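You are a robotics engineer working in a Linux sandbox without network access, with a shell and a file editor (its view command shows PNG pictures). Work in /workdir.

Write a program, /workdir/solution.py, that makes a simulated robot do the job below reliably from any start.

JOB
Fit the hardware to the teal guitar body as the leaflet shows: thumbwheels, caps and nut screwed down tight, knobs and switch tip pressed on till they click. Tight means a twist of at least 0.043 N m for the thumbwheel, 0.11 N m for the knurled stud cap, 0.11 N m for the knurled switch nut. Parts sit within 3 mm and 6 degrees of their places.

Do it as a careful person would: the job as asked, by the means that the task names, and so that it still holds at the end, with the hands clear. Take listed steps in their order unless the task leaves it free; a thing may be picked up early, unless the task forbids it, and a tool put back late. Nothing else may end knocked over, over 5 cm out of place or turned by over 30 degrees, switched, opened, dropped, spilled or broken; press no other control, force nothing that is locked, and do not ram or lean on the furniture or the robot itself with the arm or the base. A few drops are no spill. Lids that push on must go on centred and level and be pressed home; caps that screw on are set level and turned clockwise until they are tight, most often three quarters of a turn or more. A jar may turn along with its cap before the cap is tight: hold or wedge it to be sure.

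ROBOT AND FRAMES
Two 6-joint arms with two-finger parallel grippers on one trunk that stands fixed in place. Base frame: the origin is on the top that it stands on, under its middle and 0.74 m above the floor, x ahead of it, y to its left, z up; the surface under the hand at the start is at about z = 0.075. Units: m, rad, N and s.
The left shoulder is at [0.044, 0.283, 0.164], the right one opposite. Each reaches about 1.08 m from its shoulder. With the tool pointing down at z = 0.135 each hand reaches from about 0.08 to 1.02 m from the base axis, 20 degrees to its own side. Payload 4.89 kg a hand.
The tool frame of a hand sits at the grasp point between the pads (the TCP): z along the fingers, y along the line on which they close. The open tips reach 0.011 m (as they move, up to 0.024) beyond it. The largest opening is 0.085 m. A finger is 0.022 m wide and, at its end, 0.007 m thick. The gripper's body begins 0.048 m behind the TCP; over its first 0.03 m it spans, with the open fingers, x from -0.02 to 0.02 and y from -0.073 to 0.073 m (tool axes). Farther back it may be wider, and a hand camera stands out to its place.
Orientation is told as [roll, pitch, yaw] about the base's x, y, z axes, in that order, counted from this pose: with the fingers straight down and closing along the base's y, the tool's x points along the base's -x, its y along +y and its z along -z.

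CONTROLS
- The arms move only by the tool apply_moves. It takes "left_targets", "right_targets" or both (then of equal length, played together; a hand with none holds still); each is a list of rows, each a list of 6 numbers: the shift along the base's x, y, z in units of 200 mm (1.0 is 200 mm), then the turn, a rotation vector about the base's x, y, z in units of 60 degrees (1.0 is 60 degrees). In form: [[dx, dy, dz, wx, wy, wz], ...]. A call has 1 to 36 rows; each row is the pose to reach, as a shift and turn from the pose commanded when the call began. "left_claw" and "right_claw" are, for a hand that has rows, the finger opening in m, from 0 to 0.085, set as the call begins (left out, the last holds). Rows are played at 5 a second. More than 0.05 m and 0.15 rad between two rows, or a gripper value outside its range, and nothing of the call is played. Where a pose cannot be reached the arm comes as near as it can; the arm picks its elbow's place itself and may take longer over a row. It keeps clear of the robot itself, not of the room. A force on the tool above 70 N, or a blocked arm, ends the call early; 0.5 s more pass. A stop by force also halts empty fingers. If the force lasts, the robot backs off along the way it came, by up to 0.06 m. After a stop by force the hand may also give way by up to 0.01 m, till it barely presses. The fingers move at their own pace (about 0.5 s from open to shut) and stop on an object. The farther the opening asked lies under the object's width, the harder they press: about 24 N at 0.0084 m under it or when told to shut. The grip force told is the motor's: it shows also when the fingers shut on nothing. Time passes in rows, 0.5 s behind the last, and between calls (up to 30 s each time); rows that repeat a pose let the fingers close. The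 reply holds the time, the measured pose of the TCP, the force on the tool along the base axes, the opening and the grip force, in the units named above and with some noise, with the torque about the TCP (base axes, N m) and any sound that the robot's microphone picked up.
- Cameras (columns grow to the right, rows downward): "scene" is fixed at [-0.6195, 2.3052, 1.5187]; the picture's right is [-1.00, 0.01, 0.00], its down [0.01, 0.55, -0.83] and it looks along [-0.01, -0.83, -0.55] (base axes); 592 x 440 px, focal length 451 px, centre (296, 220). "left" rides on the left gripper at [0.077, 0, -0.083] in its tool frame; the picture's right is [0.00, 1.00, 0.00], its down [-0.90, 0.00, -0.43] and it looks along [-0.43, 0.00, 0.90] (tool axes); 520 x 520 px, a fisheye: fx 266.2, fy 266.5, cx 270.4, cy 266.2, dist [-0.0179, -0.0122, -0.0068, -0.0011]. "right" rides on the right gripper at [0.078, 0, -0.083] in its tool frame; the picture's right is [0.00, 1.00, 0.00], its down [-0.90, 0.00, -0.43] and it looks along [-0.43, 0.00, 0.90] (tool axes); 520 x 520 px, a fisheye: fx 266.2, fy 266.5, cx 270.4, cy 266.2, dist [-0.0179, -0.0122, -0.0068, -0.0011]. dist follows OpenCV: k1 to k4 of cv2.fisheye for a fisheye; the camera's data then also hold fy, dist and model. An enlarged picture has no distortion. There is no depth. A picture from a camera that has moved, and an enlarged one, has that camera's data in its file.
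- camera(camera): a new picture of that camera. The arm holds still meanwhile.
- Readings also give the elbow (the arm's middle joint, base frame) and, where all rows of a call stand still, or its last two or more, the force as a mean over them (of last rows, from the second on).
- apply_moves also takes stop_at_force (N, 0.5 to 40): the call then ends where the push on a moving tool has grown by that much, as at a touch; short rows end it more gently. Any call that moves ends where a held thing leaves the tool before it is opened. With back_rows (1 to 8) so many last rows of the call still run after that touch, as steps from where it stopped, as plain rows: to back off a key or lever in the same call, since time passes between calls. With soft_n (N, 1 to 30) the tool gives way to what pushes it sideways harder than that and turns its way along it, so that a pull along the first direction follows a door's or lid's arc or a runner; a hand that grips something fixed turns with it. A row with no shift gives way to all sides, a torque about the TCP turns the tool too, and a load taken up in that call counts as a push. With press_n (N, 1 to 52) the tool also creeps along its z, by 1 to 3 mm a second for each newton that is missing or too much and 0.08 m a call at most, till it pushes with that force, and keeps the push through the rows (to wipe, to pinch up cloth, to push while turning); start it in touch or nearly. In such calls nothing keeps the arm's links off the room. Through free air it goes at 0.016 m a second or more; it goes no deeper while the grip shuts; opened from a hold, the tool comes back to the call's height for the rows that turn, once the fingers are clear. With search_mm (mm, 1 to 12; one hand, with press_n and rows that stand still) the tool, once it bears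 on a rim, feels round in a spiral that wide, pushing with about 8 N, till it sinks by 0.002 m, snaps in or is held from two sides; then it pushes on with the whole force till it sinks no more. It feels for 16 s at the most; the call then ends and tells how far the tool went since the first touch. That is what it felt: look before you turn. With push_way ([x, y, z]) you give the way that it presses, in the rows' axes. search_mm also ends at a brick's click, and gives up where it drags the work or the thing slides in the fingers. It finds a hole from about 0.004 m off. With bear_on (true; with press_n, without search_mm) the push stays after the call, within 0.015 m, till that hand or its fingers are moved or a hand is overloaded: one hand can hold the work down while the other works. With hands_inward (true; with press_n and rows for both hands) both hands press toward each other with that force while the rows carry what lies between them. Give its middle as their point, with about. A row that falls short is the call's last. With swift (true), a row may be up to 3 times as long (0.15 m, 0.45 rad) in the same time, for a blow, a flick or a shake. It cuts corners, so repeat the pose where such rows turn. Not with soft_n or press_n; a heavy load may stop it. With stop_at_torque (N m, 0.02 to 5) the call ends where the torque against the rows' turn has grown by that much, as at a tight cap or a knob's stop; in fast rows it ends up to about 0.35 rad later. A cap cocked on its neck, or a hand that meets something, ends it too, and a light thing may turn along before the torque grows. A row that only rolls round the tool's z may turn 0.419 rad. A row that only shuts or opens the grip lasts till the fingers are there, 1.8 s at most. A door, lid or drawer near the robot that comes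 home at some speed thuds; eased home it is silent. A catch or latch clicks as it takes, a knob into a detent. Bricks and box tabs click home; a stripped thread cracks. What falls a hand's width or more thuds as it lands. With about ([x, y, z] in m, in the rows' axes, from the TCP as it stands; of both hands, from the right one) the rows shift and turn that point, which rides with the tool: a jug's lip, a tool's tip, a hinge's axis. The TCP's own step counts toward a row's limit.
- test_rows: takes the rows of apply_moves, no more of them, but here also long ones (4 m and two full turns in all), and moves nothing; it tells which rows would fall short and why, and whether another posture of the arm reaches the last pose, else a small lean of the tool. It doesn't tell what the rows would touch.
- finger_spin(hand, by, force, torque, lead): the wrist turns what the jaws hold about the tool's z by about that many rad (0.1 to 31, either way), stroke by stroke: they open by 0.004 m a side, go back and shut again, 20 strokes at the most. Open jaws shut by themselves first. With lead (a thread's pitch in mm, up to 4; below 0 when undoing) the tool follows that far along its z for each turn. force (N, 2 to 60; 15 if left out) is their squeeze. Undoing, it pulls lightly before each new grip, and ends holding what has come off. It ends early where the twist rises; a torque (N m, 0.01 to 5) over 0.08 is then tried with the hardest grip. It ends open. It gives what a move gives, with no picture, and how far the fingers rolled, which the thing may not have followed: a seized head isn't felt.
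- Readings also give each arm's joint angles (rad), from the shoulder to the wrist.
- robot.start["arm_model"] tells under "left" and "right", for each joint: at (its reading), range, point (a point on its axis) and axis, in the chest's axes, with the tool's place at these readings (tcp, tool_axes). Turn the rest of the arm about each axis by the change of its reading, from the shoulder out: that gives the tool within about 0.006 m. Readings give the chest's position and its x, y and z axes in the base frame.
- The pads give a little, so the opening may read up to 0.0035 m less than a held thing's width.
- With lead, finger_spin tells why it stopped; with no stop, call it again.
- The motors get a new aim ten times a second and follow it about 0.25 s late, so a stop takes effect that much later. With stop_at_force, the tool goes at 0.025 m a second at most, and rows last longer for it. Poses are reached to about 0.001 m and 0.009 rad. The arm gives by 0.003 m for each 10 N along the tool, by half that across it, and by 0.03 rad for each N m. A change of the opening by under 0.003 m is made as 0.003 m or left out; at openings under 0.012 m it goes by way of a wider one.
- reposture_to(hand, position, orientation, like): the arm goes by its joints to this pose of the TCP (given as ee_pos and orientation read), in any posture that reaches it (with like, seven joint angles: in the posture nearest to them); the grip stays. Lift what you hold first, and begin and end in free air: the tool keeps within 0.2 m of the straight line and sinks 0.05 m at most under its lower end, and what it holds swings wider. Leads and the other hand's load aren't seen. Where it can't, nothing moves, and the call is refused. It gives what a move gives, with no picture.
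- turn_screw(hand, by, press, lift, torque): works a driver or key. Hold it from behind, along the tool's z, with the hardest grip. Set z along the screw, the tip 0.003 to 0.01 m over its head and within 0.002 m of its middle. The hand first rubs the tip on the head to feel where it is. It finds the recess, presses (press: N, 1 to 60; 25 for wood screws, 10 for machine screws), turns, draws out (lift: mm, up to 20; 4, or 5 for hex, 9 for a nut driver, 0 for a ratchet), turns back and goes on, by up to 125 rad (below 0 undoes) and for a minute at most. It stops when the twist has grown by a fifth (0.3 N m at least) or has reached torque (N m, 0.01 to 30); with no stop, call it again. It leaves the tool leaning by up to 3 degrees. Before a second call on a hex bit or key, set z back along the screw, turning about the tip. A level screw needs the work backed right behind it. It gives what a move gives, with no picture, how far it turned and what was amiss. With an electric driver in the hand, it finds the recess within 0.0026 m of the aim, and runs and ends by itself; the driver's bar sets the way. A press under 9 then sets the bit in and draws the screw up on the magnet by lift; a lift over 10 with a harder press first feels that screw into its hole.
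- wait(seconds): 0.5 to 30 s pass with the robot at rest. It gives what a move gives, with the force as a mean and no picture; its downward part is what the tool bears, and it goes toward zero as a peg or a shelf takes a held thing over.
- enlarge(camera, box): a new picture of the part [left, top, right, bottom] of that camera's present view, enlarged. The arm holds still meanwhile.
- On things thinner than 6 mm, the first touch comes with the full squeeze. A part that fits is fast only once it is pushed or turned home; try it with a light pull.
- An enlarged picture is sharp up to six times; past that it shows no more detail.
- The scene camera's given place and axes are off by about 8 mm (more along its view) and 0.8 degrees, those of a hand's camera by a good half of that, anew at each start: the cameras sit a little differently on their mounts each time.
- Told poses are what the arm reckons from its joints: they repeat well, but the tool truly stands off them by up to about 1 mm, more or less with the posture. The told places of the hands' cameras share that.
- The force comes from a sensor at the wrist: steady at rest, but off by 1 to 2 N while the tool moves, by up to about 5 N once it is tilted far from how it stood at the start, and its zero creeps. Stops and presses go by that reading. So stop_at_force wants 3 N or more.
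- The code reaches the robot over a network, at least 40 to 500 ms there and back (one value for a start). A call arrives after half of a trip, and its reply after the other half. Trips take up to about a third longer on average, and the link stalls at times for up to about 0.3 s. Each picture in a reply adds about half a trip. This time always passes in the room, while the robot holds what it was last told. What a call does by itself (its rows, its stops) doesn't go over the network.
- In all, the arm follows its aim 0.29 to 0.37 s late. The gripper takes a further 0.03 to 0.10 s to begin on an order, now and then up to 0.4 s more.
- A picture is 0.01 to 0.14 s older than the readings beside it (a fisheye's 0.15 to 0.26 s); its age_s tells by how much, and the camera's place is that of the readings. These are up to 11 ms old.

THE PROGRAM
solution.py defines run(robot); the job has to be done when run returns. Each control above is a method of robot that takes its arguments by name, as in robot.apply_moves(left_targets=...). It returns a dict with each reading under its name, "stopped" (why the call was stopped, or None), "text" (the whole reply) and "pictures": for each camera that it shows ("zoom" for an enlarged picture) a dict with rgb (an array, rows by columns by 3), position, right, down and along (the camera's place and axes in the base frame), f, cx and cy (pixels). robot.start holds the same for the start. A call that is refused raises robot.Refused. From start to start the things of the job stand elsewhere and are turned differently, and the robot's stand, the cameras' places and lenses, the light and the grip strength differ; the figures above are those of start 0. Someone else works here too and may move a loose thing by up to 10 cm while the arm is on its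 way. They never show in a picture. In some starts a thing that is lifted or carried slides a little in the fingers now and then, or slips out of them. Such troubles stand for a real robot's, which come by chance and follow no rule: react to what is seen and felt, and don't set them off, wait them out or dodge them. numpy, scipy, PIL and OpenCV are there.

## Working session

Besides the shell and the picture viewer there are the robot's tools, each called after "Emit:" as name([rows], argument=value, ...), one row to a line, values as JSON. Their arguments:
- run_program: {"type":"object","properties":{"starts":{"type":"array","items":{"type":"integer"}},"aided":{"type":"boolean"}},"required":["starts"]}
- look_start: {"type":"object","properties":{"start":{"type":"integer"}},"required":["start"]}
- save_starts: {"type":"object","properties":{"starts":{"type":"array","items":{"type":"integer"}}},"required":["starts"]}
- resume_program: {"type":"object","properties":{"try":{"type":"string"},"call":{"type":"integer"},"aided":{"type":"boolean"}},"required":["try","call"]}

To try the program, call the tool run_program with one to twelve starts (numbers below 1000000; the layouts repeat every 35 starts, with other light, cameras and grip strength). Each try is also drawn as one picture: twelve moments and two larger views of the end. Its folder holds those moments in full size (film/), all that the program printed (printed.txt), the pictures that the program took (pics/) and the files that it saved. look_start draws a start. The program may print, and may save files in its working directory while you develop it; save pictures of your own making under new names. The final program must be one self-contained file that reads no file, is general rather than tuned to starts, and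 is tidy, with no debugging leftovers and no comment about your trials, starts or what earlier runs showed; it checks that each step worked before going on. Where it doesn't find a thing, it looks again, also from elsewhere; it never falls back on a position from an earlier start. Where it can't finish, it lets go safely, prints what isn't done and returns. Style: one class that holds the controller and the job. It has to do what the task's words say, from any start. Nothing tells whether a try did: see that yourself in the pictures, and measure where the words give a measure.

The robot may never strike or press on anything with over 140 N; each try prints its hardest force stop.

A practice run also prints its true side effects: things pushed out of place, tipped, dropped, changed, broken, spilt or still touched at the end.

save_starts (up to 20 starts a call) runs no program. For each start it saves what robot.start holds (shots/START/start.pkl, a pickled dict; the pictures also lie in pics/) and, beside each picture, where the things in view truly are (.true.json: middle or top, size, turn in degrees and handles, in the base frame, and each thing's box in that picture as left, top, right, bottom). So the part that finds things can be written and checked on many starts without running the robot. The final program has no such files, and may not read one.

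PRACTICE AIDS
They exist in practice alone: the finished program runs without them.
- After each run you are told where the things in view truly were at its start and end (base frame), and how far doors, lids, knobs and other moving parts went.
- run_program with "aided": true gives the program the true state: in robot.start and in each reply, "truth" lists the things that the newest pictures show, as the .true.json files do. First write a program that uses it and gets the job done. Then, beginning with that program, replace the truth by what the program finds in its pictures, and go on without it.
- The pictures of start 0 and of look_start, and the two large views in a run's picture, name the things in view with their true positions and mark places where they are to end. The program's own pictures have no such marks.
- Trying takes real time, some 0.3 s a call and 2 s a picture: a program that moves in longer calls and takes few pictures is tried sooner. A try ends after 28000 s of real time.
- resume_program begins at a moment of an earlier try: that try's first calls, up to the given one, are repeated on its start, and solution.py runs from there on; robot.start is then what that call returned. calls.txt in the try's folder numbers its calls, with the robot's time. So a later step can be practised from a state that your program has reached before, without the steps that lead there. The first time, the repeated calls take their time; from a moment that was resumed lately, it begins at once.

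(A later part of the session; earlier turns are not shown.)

```bash
cd /workdir && cat src/10_geometry.py src/20_parts.py
```

```text
"""Fits the hardware to the teal guitar body, in the order of the leaflet.

Everything is located by matching edge models to enlarged pictures of the hand cameras, whose
mounts are first calibrated on the finger pads. Each part is fetched, measured in the hand, set on
its place, made fast and checked before the next one is begun.
"""
from collections import Counter
from functools import lru_cache
from types import SimpleNamespace

import cv2
import numpy as np
from scipy import fft
from scipy.spatial.transform import Rotation

MM = 0.001
HANDS = ("left", "right")
OTHER = {"left": "right", "right": "left"}
SIDE = {"left": 1.0, "right": -1.0}
DOWN = np.diag([-1.0, 1.0, -1.0])
UP = np.array([0.0, 0.0, 1.0])
RAISE = np.array([0.0, 0.0, 1.0, 0.0, 0.0])
FULL_OPEN = 0.085
PAD_WIDTH = 0.022
TUMBLE_TILT = 1.05


class Record(SimpleNamespace):
    """A set of named values that equals only itself."""
    __eq__, __ne__, __hash__ = object.__eq__, object.__ne__, object.__hash__


# ---------------------------------------------------------------------------------- geometry
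# A pose is a 4 x 4 matrix. A stance is the TCP's x, y and z, the tool's yaw, and its tilt about the
# closing line, which is positive with the camera on the upper side.

def frame(position=(0, 0, 0), axes=np.eye(3)):
    pose = np.eye(4)
    pose[:3, :3], pose[:3, 3] = axes, position
    return pose


def turn(x=0.0, y=0.0, z=0.0):
    return Rotation.from_rotvec([x, y, z]).as_matrix()


def flat(x, y, z, yaw=0.0):
    return frame((x, y, z), turn(z=yaw))


def tool_axes(yaw, tilt):
    return turn(z=yaw) @ turn(y=tilt) @ DOWN


def pose_of(stance):
    return frame(stance[:3], tool_axes(*stance[3:]))


def forward(yaw):
    """The level direction from the fingers to the camera's side."""
    return np.array([-np.cos(yaw), -np.sin(yaw), 0.0])


def backed_off(stance, by):
    """A stance drawn back along the tool's axis, and raised a little if that is steeply tilted."""
    return stance + np.r_[by * (0.3 * abs(stance[4]) * UP - tool_axes(*stance[3:])[:, 2]), 0, 0]


def between(start, end, step):
    """Stances from start on to end, step metres and a small turn apart at most."""
    way = end - start
    count = max(1, int(np.ceil(max(np.linalg.norm(way[:3]) / step, np.hypot(*way[3:]) / 0.13))))
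    return [start + way * (k + 1) / count for k in range(count)]


def inverse(pose):
    return frame(-pose[:3, :3].T @ pose[:3, 3], pose[:3, :3].T)


def carry(pose, points):
    return np.asarray(points, float) @ pose[:3, :3].T + pose[:3, 3]


def heading(pose):
    return np.arctan2(pose[1, 0], pose[0, 0])


def wrap(angle, period=2 * np.pi):
    return (angle + period / 2) % period - period / 2


def spot(pose):
    """Where a pose stands, as the complex number x + iy."""
    return complex(pose[0, 3], pose[1, 3])


def box(xs, ys, zs):
    return np.array([(x, y, z) for x in xs for y in ys for z in zs], float)


def prism(points):
    """The upright prism that encloses points: its corners as complex numbers, and its top."""
    return cv2.convexHull(points[:, :2].astype(np.float32))[:, 0] @ [1, 1j], points[:, 2].max()


def outside(corners, spots):
    """How far spots lie outside a polygon."""
    start = corners - np.asarray(spots)[..., None] + 1e-9
    end = np.roll(start, -1, axis=-1)
    side = end - start
    share = np.clip(-(start * side.conj()).real / abs(side) ** 2, 0, 1)
    return np.where(abs(np.angle(end / start).sum(axis=-1)) > 1, 0, abs(start + share * side).min(axis=-1))


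def clearance(prisms, balls, enough=0.03):
    """The room between the prisms and each set of balls (x, y, z, radius), counted up to enough."""
    spots, heights, radii = balls[..., 0] + 1j * balls[..., 1], balls[..., 2], balls[..., 3]
    room = np.full(spots.shape, enough)
    for corners, top in prisms:
        middle = corners.mean()
        near = (heights - radii < top + enough) & (abs(spots - middle) < abs(corners - middle).max() + radii + enough)
        distance = np.hypot(outside(corners, spots[near]), np.maximum(heights[near] - top, 0))
        room[near] = np.minimum(room[near], distance - radii[near])
    return room.min(axis=-1)


def tip_reach(gap):
    """How far the finger tips stand beyond the TCP at this opening."""
    return float(np.interp(gap, [0, 0.018, 0.03, 0.04, 0.05, 0.06, 0.072, 0.0852],
                           [0.0243, 0.0242, 0.0234, 0.0224, 0.0209, 0.0188, 0.0155, 0.0108]))


def gripper_blocks(gap):
    """Blocks that enclose the pads, fingers, knuckles, links and palm: their corners in the tool frame."""
    half, tip = gap / 2 / MM, tip_reach(gap) / MM
    spans = [(11, half, half + 7, tip - 38, tip), (8, half + 6, half + 13, tip - 30, tip - 16),
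             (10, half, half + 20, tip - 44, tip - 30), (15, half, half + 31, tip - 58, tip - 43),
             (20, 10, half / 2 + 46, tip - 78, tip - 58), (20, 0, 70, -95, tip - 78), (38, 0, 38, -95, -78)]
    return [box((-wide, wide), (side * inner, side * outer), (root, end)) * MM
            for wide, inner, outer, root, end in spans for side in (-1, 1)]


@lru_cache
def gripper_points(gap):
    """Points along the edges of the gripper's blocks and of its camera, in the tool frame."""
    points = []
    for block in gripper_blocks(gap) + [box((40, 108), (-25, 25), (-115, -72)) * MM]:
        low, high = block.min(axis=0), block.max(axis=0)
        grid = box(*(np.linspace(a, b, int((b - a) / 0.014) + 2) for a, b in zip(low, high)))
        points.append(grid[((grid == low) | (grid == high)).sum(axis=1) >= 2])
    return np.vstack(points)


# ------------------------------------------------------------------------------- edge models
# An edge model is an array with one row for each sample: its place and direction. Lengths are given
# in mm. A model that depends on the point of view is a function of the eye's place in its frame.

def line(start, end, count):
    start, end = np.array(start, float) * MM, np.array(end, float) * MM
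    share = (np.arange(count)[:, None] + 0.5) / count
    along = (end - start) / np.linalg.norm(end - start)
    return np.hstack([start + share * (end - start), np.tile(along, (count, 1))])


def arc(x, y, z, radius, count, first=0.0, last=2 * np.pi):
    angle = first + (np.arange(count) + 0.5) / count * (last - first)
    c, s, zero = np.cos(angle), np.sin(angle), np.zeros(count)
    places = np.column_stack([x + radius * c, y + radius * s, z + zero]) * MM
    return np.column_stack([places, -s, c, zero])


def polygon(corners, z, spacing, trim=0.0):
    edges = []
    for a, b in zip(np.array(corners, float), np.roll(corners, -1, axis=0)):
        length = np.linalg.norm(b - a)
        cut = (b - a) * trim / length
        edges.append(line((*(a + cut), z), (*(b - cut), z), max(2, round(length / spacing))))
    return np.vstack(edges)


def rectangle(x, y, z, width, length, spacing, trim=1.5):
    corners = [(x + a * width / 2, y + b * length / 2) for a, b in ((-1, -1), (1, -1), (1, 1), (-1, 1))]
    return polygon(corners, z, spacing, trim)


def flanks(radius, low, high, eye, count):
    """The two outlines of an upright cylinder."""
    sides = np.arctan2(eye[1], eye[0]) + np.array([-0.5, 0.5]) * np.pi
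    feet = [(radius * np.cos(side), radius * np.sin(side)) for side in sides]
    return np.vstack([line((*foot, low), (*foot, high), count) for foot in feet])


def near_rim(z, radius, eye, count, half=1.4):
    middle = np.arctan2(eye[1], eye[0])
    return arc(0, 0, z, radius, count, middle - half, middle + half)


def lathed(*profile):
    """The model of a convex turned shape, from the heights and radii of its rims."""
    rims = [(profile[0][0], 0), *profile, (profile[-1][0], 0)]

    def model(eye):
        away, above, middle = np.hypot(*eye[:2]) / MM, eye[2] / MM, np.arctan2(eye[1], eye[0])
        facing = [np.arccos(np.clip(((zb - za) * ra - (ra - rb) * (above - za)) / ((zb - za) * away + 1e-9), -1, 1))
                  for (za, ra), (zb, rb) in zip(rims, rims[1:])]
        edges = [near_rim(z, radius, eye, int(1.5 * half * radius) + 2, half)
                 for (z, radius), half in zip(profile, np.maximum(facing[:-1], facing[1:])) if half > 0.3]
        for (za, ra), (zb, rb), half in zip(profile, profile[1:], facing[1:]):
            for side in (middle - half, middle + half) if 0 < half < np.pi else ():
                c, s = np.cos(side), np.sin(side)
                edges.append(line((ra * c, ra * s, za), (rb * c, rb * s, zb), int(np.hypot(zb - za, rb - ra)) + 1))
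        return np.vstack(edges)
    return model


def circles(z, *radii):
    edges = np.vstack([arc(0, 0, z, radius, int(12 + 3 * radius)) for radius in radii])
    return lambda eye: edges


def placed(model, *poses):
    """The model made of copies of a model at these poses."""
    def copy(pose, eye):
        edges = model(carry(inverse(pose), eye))
        return np.hstack([carry(pose, edges[:, :3]), edges[:, 3:] @ pose[:3, :3].T])
    return lambda eye: np.vstack([copy(pose, eye) for pose in poses])


def joined(*models):
    return lambda eye: np.vstack([model(eye) for model in models])


def at(x, y, z=0):
    return frame(np.array([x, y, z]) * MM)


def finger_edges(side):
    """Edges of one fully opened finger's pad, in the tool frame."""
    face, rubber, back = (side * (42.7 + depth) for depth in (0.0, 1.59, 6.63))
    root, tip = -26.8, 10.76
    return np.vstack([
        line((11, rubber, root + 2), (11, rubber, tip - 8), 16),
        line((11, back, root + 2), (11, back, tip - 8), 16),
        line((-11, face, root + 2), (-11, face, tip - 8), 16),
        line((-9, face, root), (9, face, root), 10),
        line((-4, face, tip), (4, face, tip), 10),
        line((-9.95, face, 8.89), (-9.13, face, 9.71), 4),
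        line((11, rubber + side / 2, root), (11, back - side / 2, root), 6),
        line((10.09, face + side / 2, 8.71), (10.09, back - side / 2, 8.71), 8)])


# ------------------------------------------------------------------------------------- parts
# A shape is a part in one way of resting. Its frame lies on the ground under its middle, y along
# its length. A lying part has its top toward y.

def pickup_edges(eye):
    return np.vstack([arc(x, y, 25.3, 2.5, 10) for x in (-9, 9) for y in range(-25, 26, 10)])


def ring_edges(eye):
    return np.vstack([rectangle(0, 0, 8, 46, 90, 3.5, 4), rectangle(0, 0, 8, 37.6, 69.6, 3.5)]
                     + [arc(x, y, 8, 1.3, 6) for x in (-18, 18) for y in (-40, 40)])


def bridge_edges(eye):
    return np.vstack([rectangle(0, 0, 8.3, 12.5, 88, 2, 1)] + [arc(0, y, 8.3, 2.7, 18) for y in (-37, 37)])


def tailpiece_edges(eye):
    return np.vstack([line((x, y * 34, 10.2), (x, y * 50, 10.2), 10) for x in (-8.8, 8.8) for y in (-1, 1)]
                     + [line((-8, y, 10.2), (8, y, 10.2), 10) for y in (-51, 51)]
                     + [arc(0, y, 10.2, 3.8, 20) for y in (-41, 41)])


def cylinder(radius, height):
    rim = arc(0, 0, 0, radius, 12)[:, :3]
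    return np.vstack([rim, rim + UP * height * MM])


def shape(name, edges, width, length, height, grip, least, rest="upright"):
    """grip: how high above the ground the finger tips end; least: the score that a match needs."""
    is_round = width == length and rest != "lying"
    hull = cylinder(width / 2, height) if is_round else box((-1, 1), (-1, 1), (0, 2)) * (width, length, height) * MM / 2
    yaws = [0.0] if is_round else np.radians(np.arange(0, 360, 10) if rest == "lying" else np.arange(0, 180, 4))
    return Record(name=name, rest=rest, edges=edges, width=width * MM, length=length * MM, height=height * MM,
                  grip=grip * MM, least=least, round=is_round, hull=hull, yaws=yaws)


def toppled(name, outline, width, height, least):
    """The shapes of a turned part that lies on its side or stands on its head."""
    lying = frame((0, -height / 2 * MM, width / 2 * MM), turn(x=-np.pi / 2))
    flipped = frame((0, 0, height * MM), turn(x=np.pi))
    return [shape(name, placed(outline, lying), width, height, width, 0.7, least, "lying"),
            shape(name, placed(outline, flipped), width, width, height, 0.7, least, "flipped")]


TIP_OUTLINE = lathed((0, 5), (12.9, 5), (15, 3))
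SHAPES = {(each.name, each.rest): each for each in [
    shape("thumbwheel", circles(5.2, 8.7, 2.6), 18, 18, 5, -1, 0.7),
    shape("tailpiece", tailpiece_edges, 17.6, 102, 15, 3, 0.45),
    shape("saddle bridge", bridge_edges, 12.5, 88, 13, 1.5, 0.5),
    shape("stud cap", circles(12, 7), 16, 16, 12, 3, 0.55),
    shape("silver pickup", pickup_edges, 36, 68, 25, 16, 0.45),
    shape("black pickup", pickup_edges, 36, 68, 25, 16, 0.45),
    shape("pickup ring", ring_edges, 46, 90, 8, 2, 0.55),
    shape("switch plate", circles(2, 17, 6.6), 34, 34, 2, -3, 0.6),
    shape("switch nut", circles(6, 9.2, 6.3), 19, 19, 6, -1, 0.7),
    shape("switch tip", TIP_OUTLINE, 10, 10, 15, 4, 0.5),
    shape("gold knob", circles(16.2, 11.5, 7), 25, 25, 16, 4, 0.52),
    shape("black knob", circles(16.2, 11.5, 7), 25, 25, 16, 4, 0.52),
    *toppled("switch tip", TIP_OUTLINE, 10, 15, 0.4)]}

ON_PEGS = ("thumbwheel", "switch plate", "switch nut")
BOARD_TOP, PEG_SEAT, PEG_TOP = 0.005, 0.0174, 0.021
BOARD = box((-0.06, 0.06), (-0.06, 0.06), (BOARD_TOP,))
PEGS = box((-0.03, 0.03), (-0.03, 0.03), (0,))
SHELF_TOP, KIT_TOP = 0.075, 0.15


def level_slack(shape, across):
    """The slack of a fit that leaves a shape level and at its height."""
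    return [across, across, 0.1, 1e-3, 1e-3, 1e-4 if shape.round else 0.05]


def grasp(thing, yaw, tilt, span, shift, tumbling):
    """The stance for taking a thing across span, shift metres from its middle.

    The pads' lowest corner ends at the shape's grip height. For a tumble the thing has to stand out
    as far as the other corner, which will be the lowest when the hand has turned.
    """
    shape, ground, lean = thing.shape, thing.pose[2, 3], np.copysign(1, tilt + 1e-6)
    grip = shape.grip if ground == PEG_SEAT else max(shape.grip, 0.5 * MM)
    rise, slope = min((shape.height + max(grip, 0)) / 2 - grip, 6 * MM), np.tan(abs(tilt)) + 1e-6
    ahead = (min(rise / slope, PAD_WIDTH / np.cos(tilt) - rise * slope) - rise * slope) / 2
    if tumbling:
        ahead = PAD_WIDTH * np.cos(tilt) - shape.length / 2 - 0.5 * MM
    corner = thing.pose[:3, 3] + UP * grip + forward(yaw) * (shift - lean * ahead)
    return np.r_[corner - tool_axes(yaw, tilt) @ (-lean * PAD_WIDTH / 2, 0, tip_reach(span)), yaw, tilt]


# -------------------------------------------------------------------------------------- body
# The body's frame lies on its top face, in the middle of the bridge cavity, x toward the neck.

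BODY_TOP = 0.042
BODY_OUTLINE = np.array([
    (-199, -15), (-185, 60), (-150, 110), (-110, 141), (-60, 154), (-10, 140), (30, 118), (72, 106), (120, 116),
    (165, 128), (205, 118), (229, 82), (222, 52), (212, 27), (128, 27), (128, -28), (205, -29), (165, -35),
    (152, -52), (165, -72), (175, -95), (160, -115), (130, -121), (90, -111), (50, -104), (10, -118), (-30, -143),
    (-80, -154), (-130, -140), (-170, -100), (-192, -55)])
POSTS = [(-50, -37), (-50, 37)]
STUDS = [(-100, -41), (-100, 41)]
CAVITIES = [(0, 0), (94, 0)]
SHAFTS = [(-14, -90), (-62, -118), (-110, -96), (-156, -68)]
SWITCH = (156.2, 82.1)


def post_edges(eye):
    return np.vstack([arc(0, 0, 4.2, 5.5, 24), flanks(1.9, 8, 18, eye, 8), arc(0, 0, 20.2, 1.15, 8)])


def wheel_on_post_edges(eye):
    return np.vstack([arc(0, 0, 9.4, 8.7, 32), flanks(1.9, 12, 19, eye, 6), arc(0, 0, 20.2, 1.15, 8)])


def stud_end_edges(eye):
    return np.vstack([flanks(3, 14, 19, eye, 6), arc(0, 0, 20.4, 2, 14)])


def stud_edges(eye):
    return np.vstack([arc(0, 0, 2.3, 7.5, 28), stud_end_edges(eye)])


def tailpiece_end_edges(eye):
    return np.vstack([arc(0, 0, 12.5, 3.8, 20)] + [line((x, -7, 12.5), (x, 7, 12.5), 10) for x in (-8.8, 8.8)])


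def shaft_edges(eye):
    corners = [(6.05 * np.cos(a), 6.05 * np.sin(a)) for a in np.arange(6) * np.pi / 3]
    return np.vstack([polygon(corners, 3.1, 1.5, 0.5), flanks(3, 7, 13, eye, 4), arc(0, 0, 14.2, 2.3, 14)])


def lever_edges(eye):
    return np.vstack([near_rim(8.5, 5, eye, 24, 2.3), flanks(1.95, 14, 20, eye, 6), arc(0, 0, 21.8, 1.26, 10)])


def switch_edges(eye):
    return np.vstack([near_rim(0, 6, eye, 14), flanks(6, 1, 7, eye, 4), lever_edges(eye)])


def cavity_edges(eye):
    return rectangle(0, 0, 0, 37.3, 69.3, 3)


def copies(model, places):
    return placed(model, *(at(*place) for place in places))


FIXTURES = [(post_edges, POSTS), (stud_edges, STUDS), (shaft_edges, SHAFTS), (cavity_edges, CAVITIES),
            (switch_edges, [SWITCH])]


def step(name, place, marks, top, rest, final=None, floor=0, pitch=0, twist=0):
    """One part to fit.

    marks: the models by which its site is found, coarse to fine. Heights over the body's face, in mm:
    top, of what the part goes over; rest, of its foot when set on; final, of its foot when screwed or
    pressed home; floor, of what the finger tips must stay above. twist: the least that makes its thread tight, in N m.
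    """
    return Record(name=name, shape=SHAPES[name, "upright"], site=at(*place), marks=marks, top=top * MM,
                  rest=rest * MM, final=(rest if final is None else final) * MM, floor=floor * MM,
                  pitch=pitch * MM, twist=twist, on=False, doubted=False, done=False)


def leaflet():
    """The steps of the job, in their order."""
    return [
        *(step("thumbwheel", post, [post_edges], 20.2, 9, 4.2, pitch=0.8, twist=0.043) for post in POSTS),
        step("tailpiece", (-100, 0), [copies(stud_edges, [(0, -41), (0, 41)])], 20.4, 2.3),
        step("saddle bridge", (-50, 0), [copies(wheel_on_post_edges, [(0, -37), (0, 37)])], 20.2, 9.2),
        *(step("stud cap", stud, [joined(tailpiece_end_edges, stud_end_edges), stud_end_edges], 20.4, 17.5, 12.4,
               floor=17.3, pitch=1.25, twist=0.11) for stud in STUDS),
        step("silver pickup", CAVITIES[0], [cavity_edges], 0, -12),
        step("black pickup", CAVITIES[1], [cavity_edges], 0, -12),
        *(step("pickup ring", cavity, [placed(pickup_edges, at(0, 0, -12))], 13.3, 0) for cavity in CAVITIES),
        step("switch plate", SWITCH, [switch_edges], 21.8, 0),
        step("switch nut", SWITCH, [lever_edges], 21.8, 7.5, 2, floor=2, pitch=1, twist=0.11),
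        step("switch tip", SWITCH, [joined(circles(8, 9.2), lever_edges), lever_edges], 21.8, 14, 11, floor=8),
        *(step("gold knob", shaft, [shaft_edges], 14.2, 4.8, 3) for shaft in SHAFTS[:2]),
        *(step("black knob", shaft, [shaft_edges], 14.2, 4.8, 3) for shaft in SHAFTS[2:])]
```

```bash
cd /workdir && cat src/30_vision.py
```

```text
# ------------------------------------------------------------------------------------ vision
# A view is an enlarged picture with its pinhole data and its camera's pose in the base frame.

def project(view, points):
    local = carry(inverse(view.pose), points)
    return local[..., :2] / np.maximum(local[..., 2:], 1e-4) * view.f + view.centre


def sample(image, pixels):
    pixels = pixels.astype(np.float32)
    return cv2.remap(image, pixels[..., 0], pixels[..., 1], cv2.INTER_LINEAR, borderMode=cv2.BORDER_REPLICATE)


def in_picture(view, pixels):
    """Which pixels lie in the picture and are not covered by the gripper."""
    inside = ((pixels > 3) & (pixels < np.array(view.clear.shape[::-1]) - 4)).all(axis=-1)
    spots = np.where(inside[..., None], pixels, 0).astype(int)
    return inside & view.clear[spots[..., 1], spots[..., 0]]


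def cover(view, points):
    """Marks what a convex solid hides in a view."""
    covered = np.zeros(view.clear.shape, np.uint8)
    cv2.fillConvexPoly(covered, cv2.convexHull(project(view, points).clip(-2e4, 2e4).astype(np.int32)), 1)
    view.clear &= covered == 0


def trace(view, pose, edges):
    """Pixels and picture normals of a model's samples."""
    pixels = project(view, carry(pose, edges[:, :3]))
    along = project(view, carry(pose, edges[:, :3] + 1e-4 * edges[:, 3:])) - pixels
    along /= np.linalg.norm(along, axis=1, keepdims=True) + 1e-12
    return pixels, along[:, ::-1] * [-1, 1]


def nearest_edges(view, pixels, normals, reach):
    """For each sample, the offset along its normal of the likeliest edge, and its contrast."""
    steps = np.arange(-reach - 1.5, reach + 1.6, 0.5)
    probes = pixels[:, None] + steps[:, None] * normals[:, None]
    along = (normals[:, ::-1] * [-1, 1])[:, None]
    profile = sum(sample(view.image, probes + k * along) for k in (-1.5, 0, 1.5)) / 3
    slope = np.linalg.norm(profile[:, 2:] - profile[:, :-2], axis=2)
    before, here, after = slope[:, :-2], slope[:, 1:-1], slope[:, 2:]
    peaks = np.where((here >= before) & (here >= after), here, 0)
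    steps = steps[2:-2]
    best = (peaks / (peaks + 8) * np.exp(-(steps / reach) ** 2)).argmax(axis=1)
    at = np.arange(len(best)), best
    bend = np.minimum(before[at] - 2 * here[at] + after[at], -1e-6)
    return steps[best] + 0.25 * np.clip((before[at] - after[at]) / bend, -2, 2), peaks[at]


def magnification(view, pose):
    """Pixels to the metre at a pose."""
    return view.f / carry(inverse(view.pose), pose[:3, 3])[2]


def refine(views, model, pose, slack, reaches=(1.5, 1.0, 0.7, 0.5, 0.45)):
    """Moves a model onto the pictures' edges.

    slack: how far the pose may be off along (mm) and about (rad) its own axes; reaches: the search
    width of each round, in mm. Returns the pose and the share of samples that lie on an edge.
    """
    slack, change = np.array(slack, float), np.zeros(6)

    def moved(amount):
        return pose @ frame(amount[:3] * slack[:3] * MM, turn(*amount[3:] * slack[3:]))

    for reach in reaches:
        now, found = moved(change), []
        for view in views:
            edges = model(carry(inverse(now), view.pose[:3, 3]))
            pixels, normals = trace(view, now, edges)
            seen = in_picture(view, pixels)
            if seen.sum() < 4:
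                continue
            edges, pixels, normals = edges[seen], pixels[seen], normals[seen]
            per_mm = MM * magnification(view, now @ frame(edges[:, :3].mean(axis=0)))
            width = max(2.0, reach * per_mm)
            offsets, contrast = nearest_edges(view, pixels, normals, width)
            shifts = [project(view, carry(moved(change + 1e-3 * axis), edges[:, :3])) - pixels for axis in np.eye(6)]
            found.append(np.column_stack([np.einsum("kni,ni->nk", shifts, normals) * 1e3, offsets, contrast,
                                          np.tile([max(0.8, width / 3), max(1.0, 0.25 * per_mm)], (len(edges), 1))]))
        if not found:
            return pose, 0.0
        rows, (offsets, contrast, scale, tolerance) = np.vstack(found)[:, :6], np.vstack(found)[:, 6:].T
        trust = np.where(contrast > 3, contrast / (contrast + 8), 0)
        shift = np.zeros(6)
        for power in (1, 1, 1, 2, 2, 2):
            weight = trust / (1 + ((offsets - rows @ shift) / scale) ** 2) ** power / scale ** 2
            shift = np.linalg.solve(rows.T @ (rows * weight[:, None]) + np.eye(6), rows.T @ (weight * offsets) - change)
        change += shift
        hits = (np.abs(offsets - rows @ shift) < tolerance) & (contrast > 3)
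    return moved(change), float(hits.mean())


def best_fit(views, model, poses, *options):
    """Refines each of the poses and returns the one that fits best, with its share."""
    return max((refine(views, model, pose, *options) for pose in poses), key=lambda fit: fit[1])


def edge_field(image, softness):
    """Edge directions as complex numbers of doubled angle, of length near 1 on clear edges."""
    gx, gy = (cv2.Sobel(image, cv2.CV_32F, dx, 1 - dx) / 8 for dx in (1, 0))
    xx, yy, xy = (gx * gx).sum(axis=2), (gy * gy).sum(axis=2), (gx * gy).sum(axis=2)
    return ((xx - yy + 2j * xy) / (xx + yy + softness ** 2)).astype(np.complex64)


def shifted_onto_edges(view, model, pose, reach):
    """The pose, shifted across the picture by about reach metres at most, that lays a model best on edges."""
    edges = model(carry(inverse(pose), view.pose[:3, 3]))
    scale = magnification(view, pose @ frame(edges[:, :3].mean(axis=0)))
    reach = int(reach * scale) + 1
    pixels, normals = trace(view, pose, edges)
    field = np.pad(edge_field(view.image, 6) * view.clear, 2 * reach + 1)
    height, width = view.clear.shape
    score = np.zeros((2 * reach + 1, 2 * reach + 1))
    for (u, v), (nx, ny) in zip(np.round(pixels).astype(int), normals):
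        if -reach <= u < width + reach and -reach <= v < height + reach:
            patch = field[v + reach + 1:v + 3 * reach + 2, u + reach + 1:u + 3 * reach + 2]
            score += (patch * (nx - 1j * ny) ** 2).real
    row, column = np.unravel_index(cv2.GaussianBlur(score, (0, 0), 1.0).argmax(), score.shape)
    return frame(view.pose[:3, :2] @ (np.array([column, row]) - reach) / scale) @ pose


def slid_onto_edges(view, model, pose, reach):
    """As shifted_onto_edges, but the pose keeps its height."""
    shifted = shifted_onto_edges(view, model, pose, reach)
    ray = shifted[:3, 3] - view.pose[:3, 3]
    return frame(ray * (pose[2, 3] - shifted[2, 3]) / ray[2]) @ shifted


def top_view(view, level, low, high, cell):
    """The picture as a map of a level plane, rows along y, with where it shows the plane."""
    x, y = np.meshgrid(np.arange(low[0], high[0], cell), np.arange(low[1], high[1], cell))
    points = np.dstack([x, y, np.full_like(x, level)])
    pixels = project(view, points)
    shrink = cell * view.f / np.linalg.norm(points.mean(axis=(0, 1)) - view.pose[:3, 3])
    image = cv2.GaussianBlur(view.image, (0, 0), shrink / 2.5) if shrink > 2 else view.image
    return sample(image, pixels), in_picture(view, pixels)


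def footprint(view, level):
    """The corners, low and high, of the part of a level plane that a view shows."""
    corners = np.array([(u, v) for u in (0, view.clear.shape[1]) for v in (0, view.clear.shape[0])])
    rays = np.column_stack([(corners - view.centre) / view.f, np.ones(4)]) @ view.pose[:3, :3].T
    spots = view.pose[:2, 3] + rays[:, :2] * (view.pose[2, 3] - level) / np.maximum(-rays[:, 2:], 0.7)
    return spots.min(axis=0), spots.max(axis=0)


def matches(view, edges, ground, yaws, cell, count, area=None):
    """The best places for a flat model that stands on the ground level, as (score, pose)."""
    level = ground + edges[:, 2].mean()
    low, high = area or footprint(view, level)
    image, shown = top_view(view, level, low, high, cell)
    field = edge_field(image, 5) * (cv2.erode(shown.astype(np.uint8), np.ones((3, 3))) > 0)
    field = cv2.GaussianBlur(field.view(np.float32).reshape(*shown.shape, 2), (0, 0), 0.7).view(np.complex64)[..., 0]
    radius = int(np.abs(edges[:, :2]).max() / cell) + 2
    size = [fft.next_fast_len(length + radius) for length in shown.shape]
    spectrum = fft.fft2(field, size)
    best, best_yaw = np.full(shown.shape, -1.0), np.zeros(shown.shape)
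    for yaw in yaws:
        spots = (edges[:, 0] + 1j * edges[:, 1]) * np.exp(1j * yaw) / cell
        stencil = np.zeros(size, np.complex64)
        np.add.at(stencil, (np.round(spots.imag).astype(int), np.round(spots.real).astype(int)),
                  -((edges[:, 3] + 1j * edges[:, 4]) * np.exp(1j * yaw)) ** 2 / len(edges))
        score = fft.ifft2(spectrum * fft.fft2(stencil).conj()).real[:shown.shape[0], :shown.shape[1]]
        best_yaw[score > best] = yaw
        best = np.maximum(best, score)
    found = []
    for _ in range(count):
        row, column = np.unravel_index(best.argmax(), best.shape)
        found.append((best[row, column], flat(low[0] + column * cell, low[1] + row * cell, ground,
                                              best_yaw[row, column])))
        cv2.circle(best, (int(column), int(row)), int(12 * MM / cell), -1, -1)
    return found


def colour(view, pose, points):
    """The median red, green and blue at these points of a thing."""
    return np.median(sample(view.image, project(view, carry(pose, points))[None])[0], axis=0)


def has_its_colour(view, shape, pose):
    """Whether a match has the colours that tell its part from others of a like outline."""
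    if shape.name in ("silver pickup", "black pickup"):
        poles = colour(view, pose, box((-9, 9), range(-25, 26, 10), (25.3,)) * MM)
        cover = colour(view, pose, box((0,), range(-25, 26, 5), (25,)) * MM)
        return (poles[2] > cover[2]) == (shape.name == "black pickup")
    if shape.name in ("gold knob", "black knob"):
        eye = carry(inverse(pose), view.pose[:3, 3])
        patches = arc(0, 0, 16, 9.5, 24), near_rim(9, 12.2, eye, 12, 0.9)
        warmth = max(colour(view, pose, patch[:, :3]) @ (1, 0, -1) for patch in patches)
        return (warmth > 50) == (shape.name == "gold knob")
    if shape.name == "switch tip":
        red, _, blue = colour(view, pose, box((-2, 0, 2), (-2, 0, 2), (0.8 * shape.height / MM,)) * MM)
        return red - blue > max(70, 0.42 * red)
    return True


def candidates(view, shape, ground, area=None, count=6):
    """The things of this shape that seem to stand on a level, best first."""
    cell = (0.5 if area else 0.7 if shape.length < 0.04 else 1.0) * MM
    return [Record(shape=shape, pose=pose, score=score)
            for score, pose in matches(view, shape.edges(UP), ground, shape.yaws, cell, count, area)
            if score > shape.least and has_its_colour(view, shape, pose)]


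def distinct(things, wanted):
    """The likeliest of these things that do not overlap, as many of each name as are wanted."""
    chosen, wanted = [], Counter(wanted)
    for thing in sorted(things, key=lambda t: (-min(int(t.shape.length / 0.02), 2), t.shape.least - t.score)):
        taken = (prism(carry(other.pose, other.shape.hull))[0] for other in chosen)
        if wanted[thing.shape.name] > 0 and all(outside(each, spot(thing.pose)) > 0.4 * thing.shape.width
                                                for each in taken):
            chosen.append(thing)
            wanted[thing.shape.name] -= 1
    return chosen


def shelf_front(views, beyond):
    """The x of the long straight edges, on the bench and at the shelf's top, that lie beyond the body."""
    profile = 0
    for view in views:
        for level in (0, SHELF_TOP):
            image, shown = top_view(view, level, (beyond, -0.5), (beyond + 0.3, 0.7), MM)
            profile = profile + (edge_field(image, 5).real * cv2.erode(shown.astype(np.uint8), None)).sum(axis=0)
    return beyond + cv2.GaussianBlur(profile[None], (0, 0), 1.5).argmax() * MM


def kit_corner(views, shelf, right_of):
    """The near left corner of the bluish mat under the amplifier kit, or None where there is none."""
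    low, cell, total, count = np.array([0.17, right_of - 0.5]), 4 * MM, 0, 0
    for view in views:
        image, shown = top_view(view, 0, low, (shelf, right_of), cell)
        total, count = total + shown * (image[..., 2] + 1) / (image[..., 0] + 1), count + shown
    blueness = total / np.maximum(count, 1)
    blue = (blueness > 1.4 * np.percentile(blueness[count > 0], 25)).astype(np.uint8)
    _, _, blobs, _ = cv2.connectedComponentsWithStats(cv2.morphologyEx(blue, cv2.MORPH_OPEN, np.ones((2, 2))))
    blobs = [blob for blob in blobs[1:] if blob[cv2.CC_STAT_WIDTH] * cell > 0.1]
    if not blobs:
        return None
    return low + cell * np.array([min(blob[0] for blob in blobs), max(blob[1] + blob[3] for blob in blobs) - 1])
```

```bash
cd /workdir && cat src/50_control.py
```

```text
# ------------------------------------------------------------------------------------- robot

STATIONS = {"left": (0.64, 0.39, 0.14), "right": (-0.36, -0.11)}
TILTS = (0.0, 0.15, 0.3, 0.45, 0.6, 0.75, 0.9, 1.05, 1.2, -0.15, -0.3, -0.45, -0.6)
TUMBLES_INTO = {"flipped": "lying", "lying": "upright"}
RELEASE = 0.007
TRIES = 12


class Trouble(Exception):
    """A step did not go as it should."""


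class GuitarFitter:
    """The robot's controller and the job."""

    def __init__(self, robot):
        self.robot = robot
        self.state = robot.start
        self.lens = {hand: robot.start["pictures"][hand] for hand in HANDS}
        self.base = {hand: complex(*robot.start["arm_model"][hand]["point"][0][:2]) for hand in HANDS}
        self.aim = {hand: self.tool(hand) for hand in HANDS}
        self.mount = {hand: self.told_mount(hand) for hand in HANDS}
        self.body = self.shelf = self.kit = self.board = self.load = self.working = None
        self.loose, self.mistaken = [], []
        self.steps = leaflet()
        self.setbacks, self.clicked = 0, False
        self.chance = np.random.default_rng(0)

    # ------------------------------------------------------------------------------ readings

    def tool(self, hand):
        axes = Rotation.from_euler("xyz", self.state[hand + "_orientation"]).as_matrix() @ DOWN
        return frame(self.state[hand + "_ee_pos"], axes)

    def height(self, hand):
        return self.state[hand + "_ee_pos"][2]

    def gap(self, hand):
        return self.state[hand + "_finger_gap"]

    def stance(self, hand):
        """The commanded stance, its yaw counted on through half turns as the wrist counts it."""
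        aim, joints = self.aim[hand], self.state[hand + "_joint angles"]
        yaw, rough = np.arctan2(-aim[0, 1], aim[1, 1]), SIDE[hand] * (joints[6] - joints[0])
        return np.r_[aim[:3, 3], rough + wrap(yaw - rough), np.arctan2(aim[:3, 2] @ forward(yaw), -aim[2, 2])]

    def told_mount(self, hand):
        lens = self.lens[hand]
        axes = Rotation.from_matrix(np.column_stack([lens["right"], lens["down"], lens["along"]]))
        return inverse(self.tool(hand)) @ frame(lens["position"], axes.as_matrix())

    # -------------------------------------------------------------------------------- motion

    def rows(self, hand, stances):
        """Stances as the rows of a call: shifts and turns from the commanded pose."""
        origin, rows, last = self.aim[hand], [], np.zeros(3)
        for stance in stances:
            short = Rotation.from_matrix(tool_axes(*stance[3:]) @ origin[:3, :3].T).as_rotvec()
            long = short * (1 - 2 * np.pi / (np.linalg.norm(short) + 1e-9))
            last = short if np.linalg.norm(short - last) < np.linalg.norm(long - last) else long
            rows.append(np.r_[(stance[:3] - origin[:3, 3]) / 0.2, last / (np.pi / 3)].tolist())
        return rows

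    def play(self, hand, stances, claw=None, **options):
        """One call of rows. Keeps track of the commanded pose, of clicks and of the load."""
        if claw is not None:
            options[hand + "_claw"] = float(np.clip(claw, 0, FULL_OPEN))
        self.state = self.robot.apply_moves(**{hand + "_targets": self.rows(hand, stances)}, **options)
        self.clicked |= any(line.startswith("heard") and ("snap" in line or "click" in line)
                            for line in self.state["text"].split("\n"))
        aim, tool = pose_of(stances[-1]), self.tool(hand)
        if "stop_at_force" in options and self.state["stopped"]:
            aim[2, 3] = tool[2, 3]
        astray = np.linalg.norm(tool[:3, 3] - aim[:3, 3]) > 4 * MM or np.abs(tool - aim)[:3, :3].max() > 0.05
        self.aim[hand] = tool if astray or "press_n" in options else aim
        if self.load and self.load.hand == hand and self.gap(hand) < self.load.gap - 3 * MM:
            self.lose_load()

    def follow(self, hand, waypoints, claw=None, step=0.04):
        """Moves through free air along straight lines."""
        corners = [self.stance(hand), *waypoints]
        stances = [each for start, end in zip(corners, corners[1:]) if np.abs(end - start).max() > 1e-4
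                   for each in between(start, end, step)] + corners[-1:] * 2
        for first in range(0, len(stances), 22):
            chunk = stances[first:first + 22]
            self.play(hand, chunk + chunk[-1:], claw if first == 0 else None)
            if self.state["stopped"] or np.linalg.norm(self.tool(hand)[:3, 3] - chunk[-1][:3]) > 6 * MM:
                raise Trouble(f"the {hand} arm did not get where it was sent")

    def grip(self, hand, claw):
        self.follow(hand, [], claw)

    def feel(self, hand, goal, force, step=MM):
        """Moves straight up or down to a stance, or until the push has grown by force."""
        start = self.stance(hand)
        stances = between(start, goal, max(step, abs(goal[2] - start[2]) / 32))
        self.play(hand, stances + stances[-1:] * 2, stop_at_force=force)

    def rise(self, hand, by):
        self.follow(hand, [self.stance(hand) + RAISE * by], step=0.012)

    def spin(self, hand, turns, pitch, twist, squeeze=15):
        """Turns what is between the fingers along its thread. Tells whether the twist was reached."""
        self.state = self.robot.finger_spin(hand=hand, by=float(2 * np.pi * turns), force=squeeze, torque=twist,
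                                            lead=float(np.sign(turns) * pitch / MM))
        self.aim[hand] = self.tool(hand)
        return "rose to the torque asked for" in self.state["text"]

    # ------------------------------------------------------------------------------ planning

    def obstacles(self, but=None):
        """Everything known to stand on the bench, as prisms, but for one thing or step."""
        solids = [cylinder(65, 230) + (base.real, base.imag, 0) for base in self.base.values()]
        if self.body is None:
            return [prism(solid) for solid in solids]
        solids.append(box((self.shelf, 2), (-2, 2), (SHELF_TOP,)))
        solids += [box((self.shelf + 0.01 + depth, 2), (-2, 2), (SHELF_TOP + 1.4 * (depth + 0.025),))
                   for depth in np.arange(0, 0.2, 0.025)]
        if self.kit is not None:
            solids.append(box((self.kit[0] + 0.015, 2), (-2, self.kit[1] - 0.018), (KIT_TOP,)))
        if self.board is not None:
            solids.append(carry(self.board, BOARD))
            solids += [cylinder(6, PEG_TOP / MM) + peg for peg in carry(self.board, PEGS)
                       if but not in self.loose or abs(spot(but.pose) - complex(*peg[:2])) > 0.01]
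        solids += [carry(self.body @ at(*place), cylinder(4, 22)) for place in POSTS + STUDS + SHAFTS + [SWITCH]]
        solids += [carry(self.site(step, step.final), step.shape.hull) for step in self.steps
                   if step.on and step is not but]
        solids += [carry(thing.pose, thing.shape.hull) for thing in self.loose if thing is not but]
        return [prism(solid) for solid in solids] + [(self.outline(5 * MM), BODY_TOP)]

    def site(self, step, foot=0.0):
        return self.body @ step.site @ frame(UP * foot)

    def outline(self, margin=0.0):
        corners = BODY_OUTLINE @ [MM, 1j * MM]
        along = np.roll(corners, -1) - np.roll(corners, 1)
        return spot(self.body) + np.exp(1j * heading(self.body)) * (corners + 1j * margin * along / abs(along))

    def easy_yaw(self, hand, where):
        """The heading of the arm's plane with its wrist over a spot: the yaw that leaves the wrist unturned."""
        way = where - self.base[hand]
        return np.angle(way) + SIDE[hand] * np.arcsin(0.133 / max(abs(way), 0.14))

    def balls(self, hand, stance, gap, loaded):
        """The hand and wrist in a stance, with the load if asked, as points with radii."""
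        pose = pose_of(stance)
        points = gripper_points(round(gap, 3))
        if loaded and self.load and self.load.hand == hand:
            hull = carry(self.load.held, self.load.shape.hull)
            points = np.vstack([points, hull, *((hull + np.roll(hull, k, axis=0)) / 2 for k in (1, 2))])
        joints = carry(pose, [(0, 0, -0.12), (0, 0, -0.18), (0, 0, -0.242)])
        across = np.cross(forward(self.easy_yaw(hand, complex(*joints[-1, :2]))), UP)
        inward = np.cross(across, pose[:3, 2])
        knee = joints[-1] + 0.1 * inward / np.linalg.norm(inward)
        joints = np.vstack([joints, knee, knee + SIDE[hand] * 0.127 * across])
        return np.block([[carry(pose, points) + 2 * MM * UP, np.zeros((len(points), 1))],
                         [joints, np.array([[0.04], [0.042], [0.05], [0.05], [0.055]])]])

    def room(self, hand, stances, gap, prisms, loaded=False):
        """For each stance, the room between the hand and the obstacles, and between the wrist and the bench."""
        balls = np.array([self.balls(hand, stance, gap, loaded) for stance in stances])
        return np.minimum(clearance(prisms, balls), (balls[:, -5:, 2] - balls[:, -5:, 3]).min(axis=1))

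    def strain(self, hand, stance):
        """How awkward a stance is for the arm."""
        wrist = complex(*carry(pose_of(stance), (0, 0, -0.242))[:2])
        twist, reach = abs(stance[3] - self.easy_yaw(hand, wrist)), abs(wrist - self.base[hand])
        return 0.1 * twist + 10 * max(twist - 2.85, 0) + 25 * max(0.255 - reach, 0) + 8 * max(reach - 0.8, 0)

    def in_reach(self, hand, stances):
        corners = [self.stance(hand), *stances]
        rows = [start + (end - start) * (k + 1) / count for start, end in zip(corners, corners[1:])
                for count in [int(np.abs(end - start)[3:].max()) + 1] for k in range(count)]
        try:
            answer = self.robot.test_rows(**{hand + "_targets": self.rows(hand, rows)})
        except self.robot.Refused:
            return False
        return "every row is in reach" in answer["text"]

    def ways(self, hand, goal, prisms):
        """Clear ways to a stance: up, across and down; by way of the open bench; and that again on a slant."""
        start = self.stance(hand)
        if np.abs(goal - start)[:2].max() < 6 * MM and np.abs(goal - start)[3:].max() < 0.1:
            yield [np.r_[goal[:2], max(goal[2], start[2]), goal[3:]], goal]
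            return
        far = 0.45 if self.shelf is None else self.shelf - 0.17
        right = -1 if self.kit is None else self.kit[1] + 0.14
        detour = [np.r_[min(max(end[0], 0.33), far), max(end[1], right), end[2:]] for end in (start, goal)]
        for stops in ([start, goal], [start, *detour, goal], detour):
            for level in (0.115, 0.15, 0.2, 0.26):
                legs = [np.r_[stop[:2], max(stop[2], level), stop[3:]] for stop in stops]
                legs = [start, *legs, goal] if stops is detour else legs
                path = legs[:1] + [each for a, b in zip(legs, legs[1:]) for each in between(a, b, 0.015)]
                room = self.room(hand, path, self.gap(hand), prisms, loaded=True)
                if room.min() >= max(min(0.012, room[0], room[-1]), 4 * MM):
                    yield legs + [goal]
                    break

    def go(self, hand, options, but=None):
        """Goes to the first stance of the best option whose stances are all clear and in reach.

        An option has stances, the gap of the fingers in them, and a cost. Returns it, or None.
        After setbacks the choice is varied, so that things are seen and taken in another way.
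        """
        if self.working not in (hand, None):
            self.park(self.working)
        prisms, ranked = self.obstacles(but), []
        for option in options:
            strain = max(self.strain(hand, stance) for stance in option.stances)
            room = self.room(hand, option.stances, option.gap, prisms).min() if strain < 1.2 else 0
            if room > 2.5 * MM:
                whim = 0.08 * min(self.setbacks, 4) * self.chance.random()
                ranked.append((option.cost + strain - 35 * min(room, 0.01) + whim, option))
        for _, option in sorted(ranked, key=lambda entry: entry[0])[:80]:
            for way in self.ways(hand, option.stances[0], self.obstacles()):
                if self.in_reach(hand, way + option.stances[1:]):
                    self.working = hand
                    self.follow(hand, way[:-1])
                    self.follow(hand, way[-1:], None if self.load and self.load.hand == hand else option.gap)
                    return option
        return None

    def go_to(self, hand, stance):
        return self.go(hand, [Record(stances=[np.array(stance, float)], gap=FULL_OPEN, cost=0)])

    def parking(self, hand):
        middle = 0 if self.body is None else self.body[1, 3]
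        return np.array([0.42, SIDE[hand] * max(0.42, SIDE[hand] * middle + 0.45), 0.29, 0, 0])

    def park(self, hand):
        if not self.go_to(hand, self.parking(hand)):
            raise Trouble(f"there is no way to move the {hand} arm aside")
        self.working = None

    def yaws(self, hand, where, first=None, period=None):
        """The yaws within the wrist's range that differ from first by whole periods."""
        easy = self.easy_yaw(hand, where)
        first, period = easy if first is None else first, period or np.pi / 10
        return easy + wrap(first - easy + np.arange(0, 2 * np.pi - 1e-6, period))

    # ------------------------------------------------------------------------------ pictures

    def enlarge(self, hand, window):
        picture = self.robot.enlarge(camera=hand, box=[int(round(edge)) for edge in window])["pictures"]["zoom"]
        image, tool = cv2.GaussianBlur(picture["rgb"].astype(np.float32), (0, 0), 0.8), self.tool(hand)
        view = Record(image=image, f=picture["f"], centre=np.array([picture["cx"], picture["cy"]]),
                      pose=tool @ self.mount[hand], tool=tool, clear=np.ones(image.shape[:2], bool))
        for block in gripper_blocks(self.gap(hand)):
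            cover(view, carry(tool, block))
        return view

    def look(self, hand, points, margin):
        """An enlarged picture that shows these points and margin metres around them."""
        lens = self.lens[hand]
        local = carry(inverse(self.tool(hand) @ self.mount[hand]), np.atleast_2d(points))
        off_axis = np.linalg.norm(local[:, :2], axis=1, keepdims=True) + 1e-9
        angle = np.arctan2(off_axis, local[:, 2:])
        angle = angle * np.polyval([*lens["dist"][::-1], 1], angle ** 2)
        pixels = local[:, :2] / off_axis * angle * lens["f"] + [lens["cx"], lens["cy"]]
        border = margin * lens["f"] / np.linalg.norm(local, axis=1, keepdims=True)
        low, high = (pixels - border).min(axis=0), (pixels + border).max(axis=0)
        half = np.clip((high - low).max() / 2, 42, 170)
        middle = np.clip((low + high) / 2, half + 30, 490 - half)
        return self.enlarge(hand, [*(middle - half), *(middle + half)])

    def calibrate(self, hand):
        """Finds the camera's true mount from the edges of the open fingers. Returns how well they fit."""
        fingers = [finger_edges(side) for side in (-1, 1)]
        both = joined(*(lambda eye, edges=edges: edges for edges in fingers))
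        wide = self.enlarge(hand, (130, 270, 410, 430))
        wide.clear[:] = True
        poses = [shifted_onto_edges(wide, both, frame(wide.pose[:3, 2] * depth * MM) @ wide.tool, 0.01)
                 for depth in range(-18, 19, 2)]
        pose, _ = best_fit([wide], both, poses, (3, 3, 3, 0.015, 0.015, 0.015), (1.8, 1.3, 0.9, 0.7, 0.45))
        self.mount[hand] = inverse(pose) @ wide.pose
        close = [self.look(hand, carry(wide.tool, edges[:, :3]), 4 * MM) for edges in fingers]
        for view in close:
            view.clear[:] = True
        pose, quality = refine(close, both, wide.tool, (2, 2, 2, 0.015, 0.015, 0.015), (0.6, 0.4, 0.3, 0.25, 0.25))
        self.mount[hand] = inverse(pose) @ close[0].pose
        return quality
```

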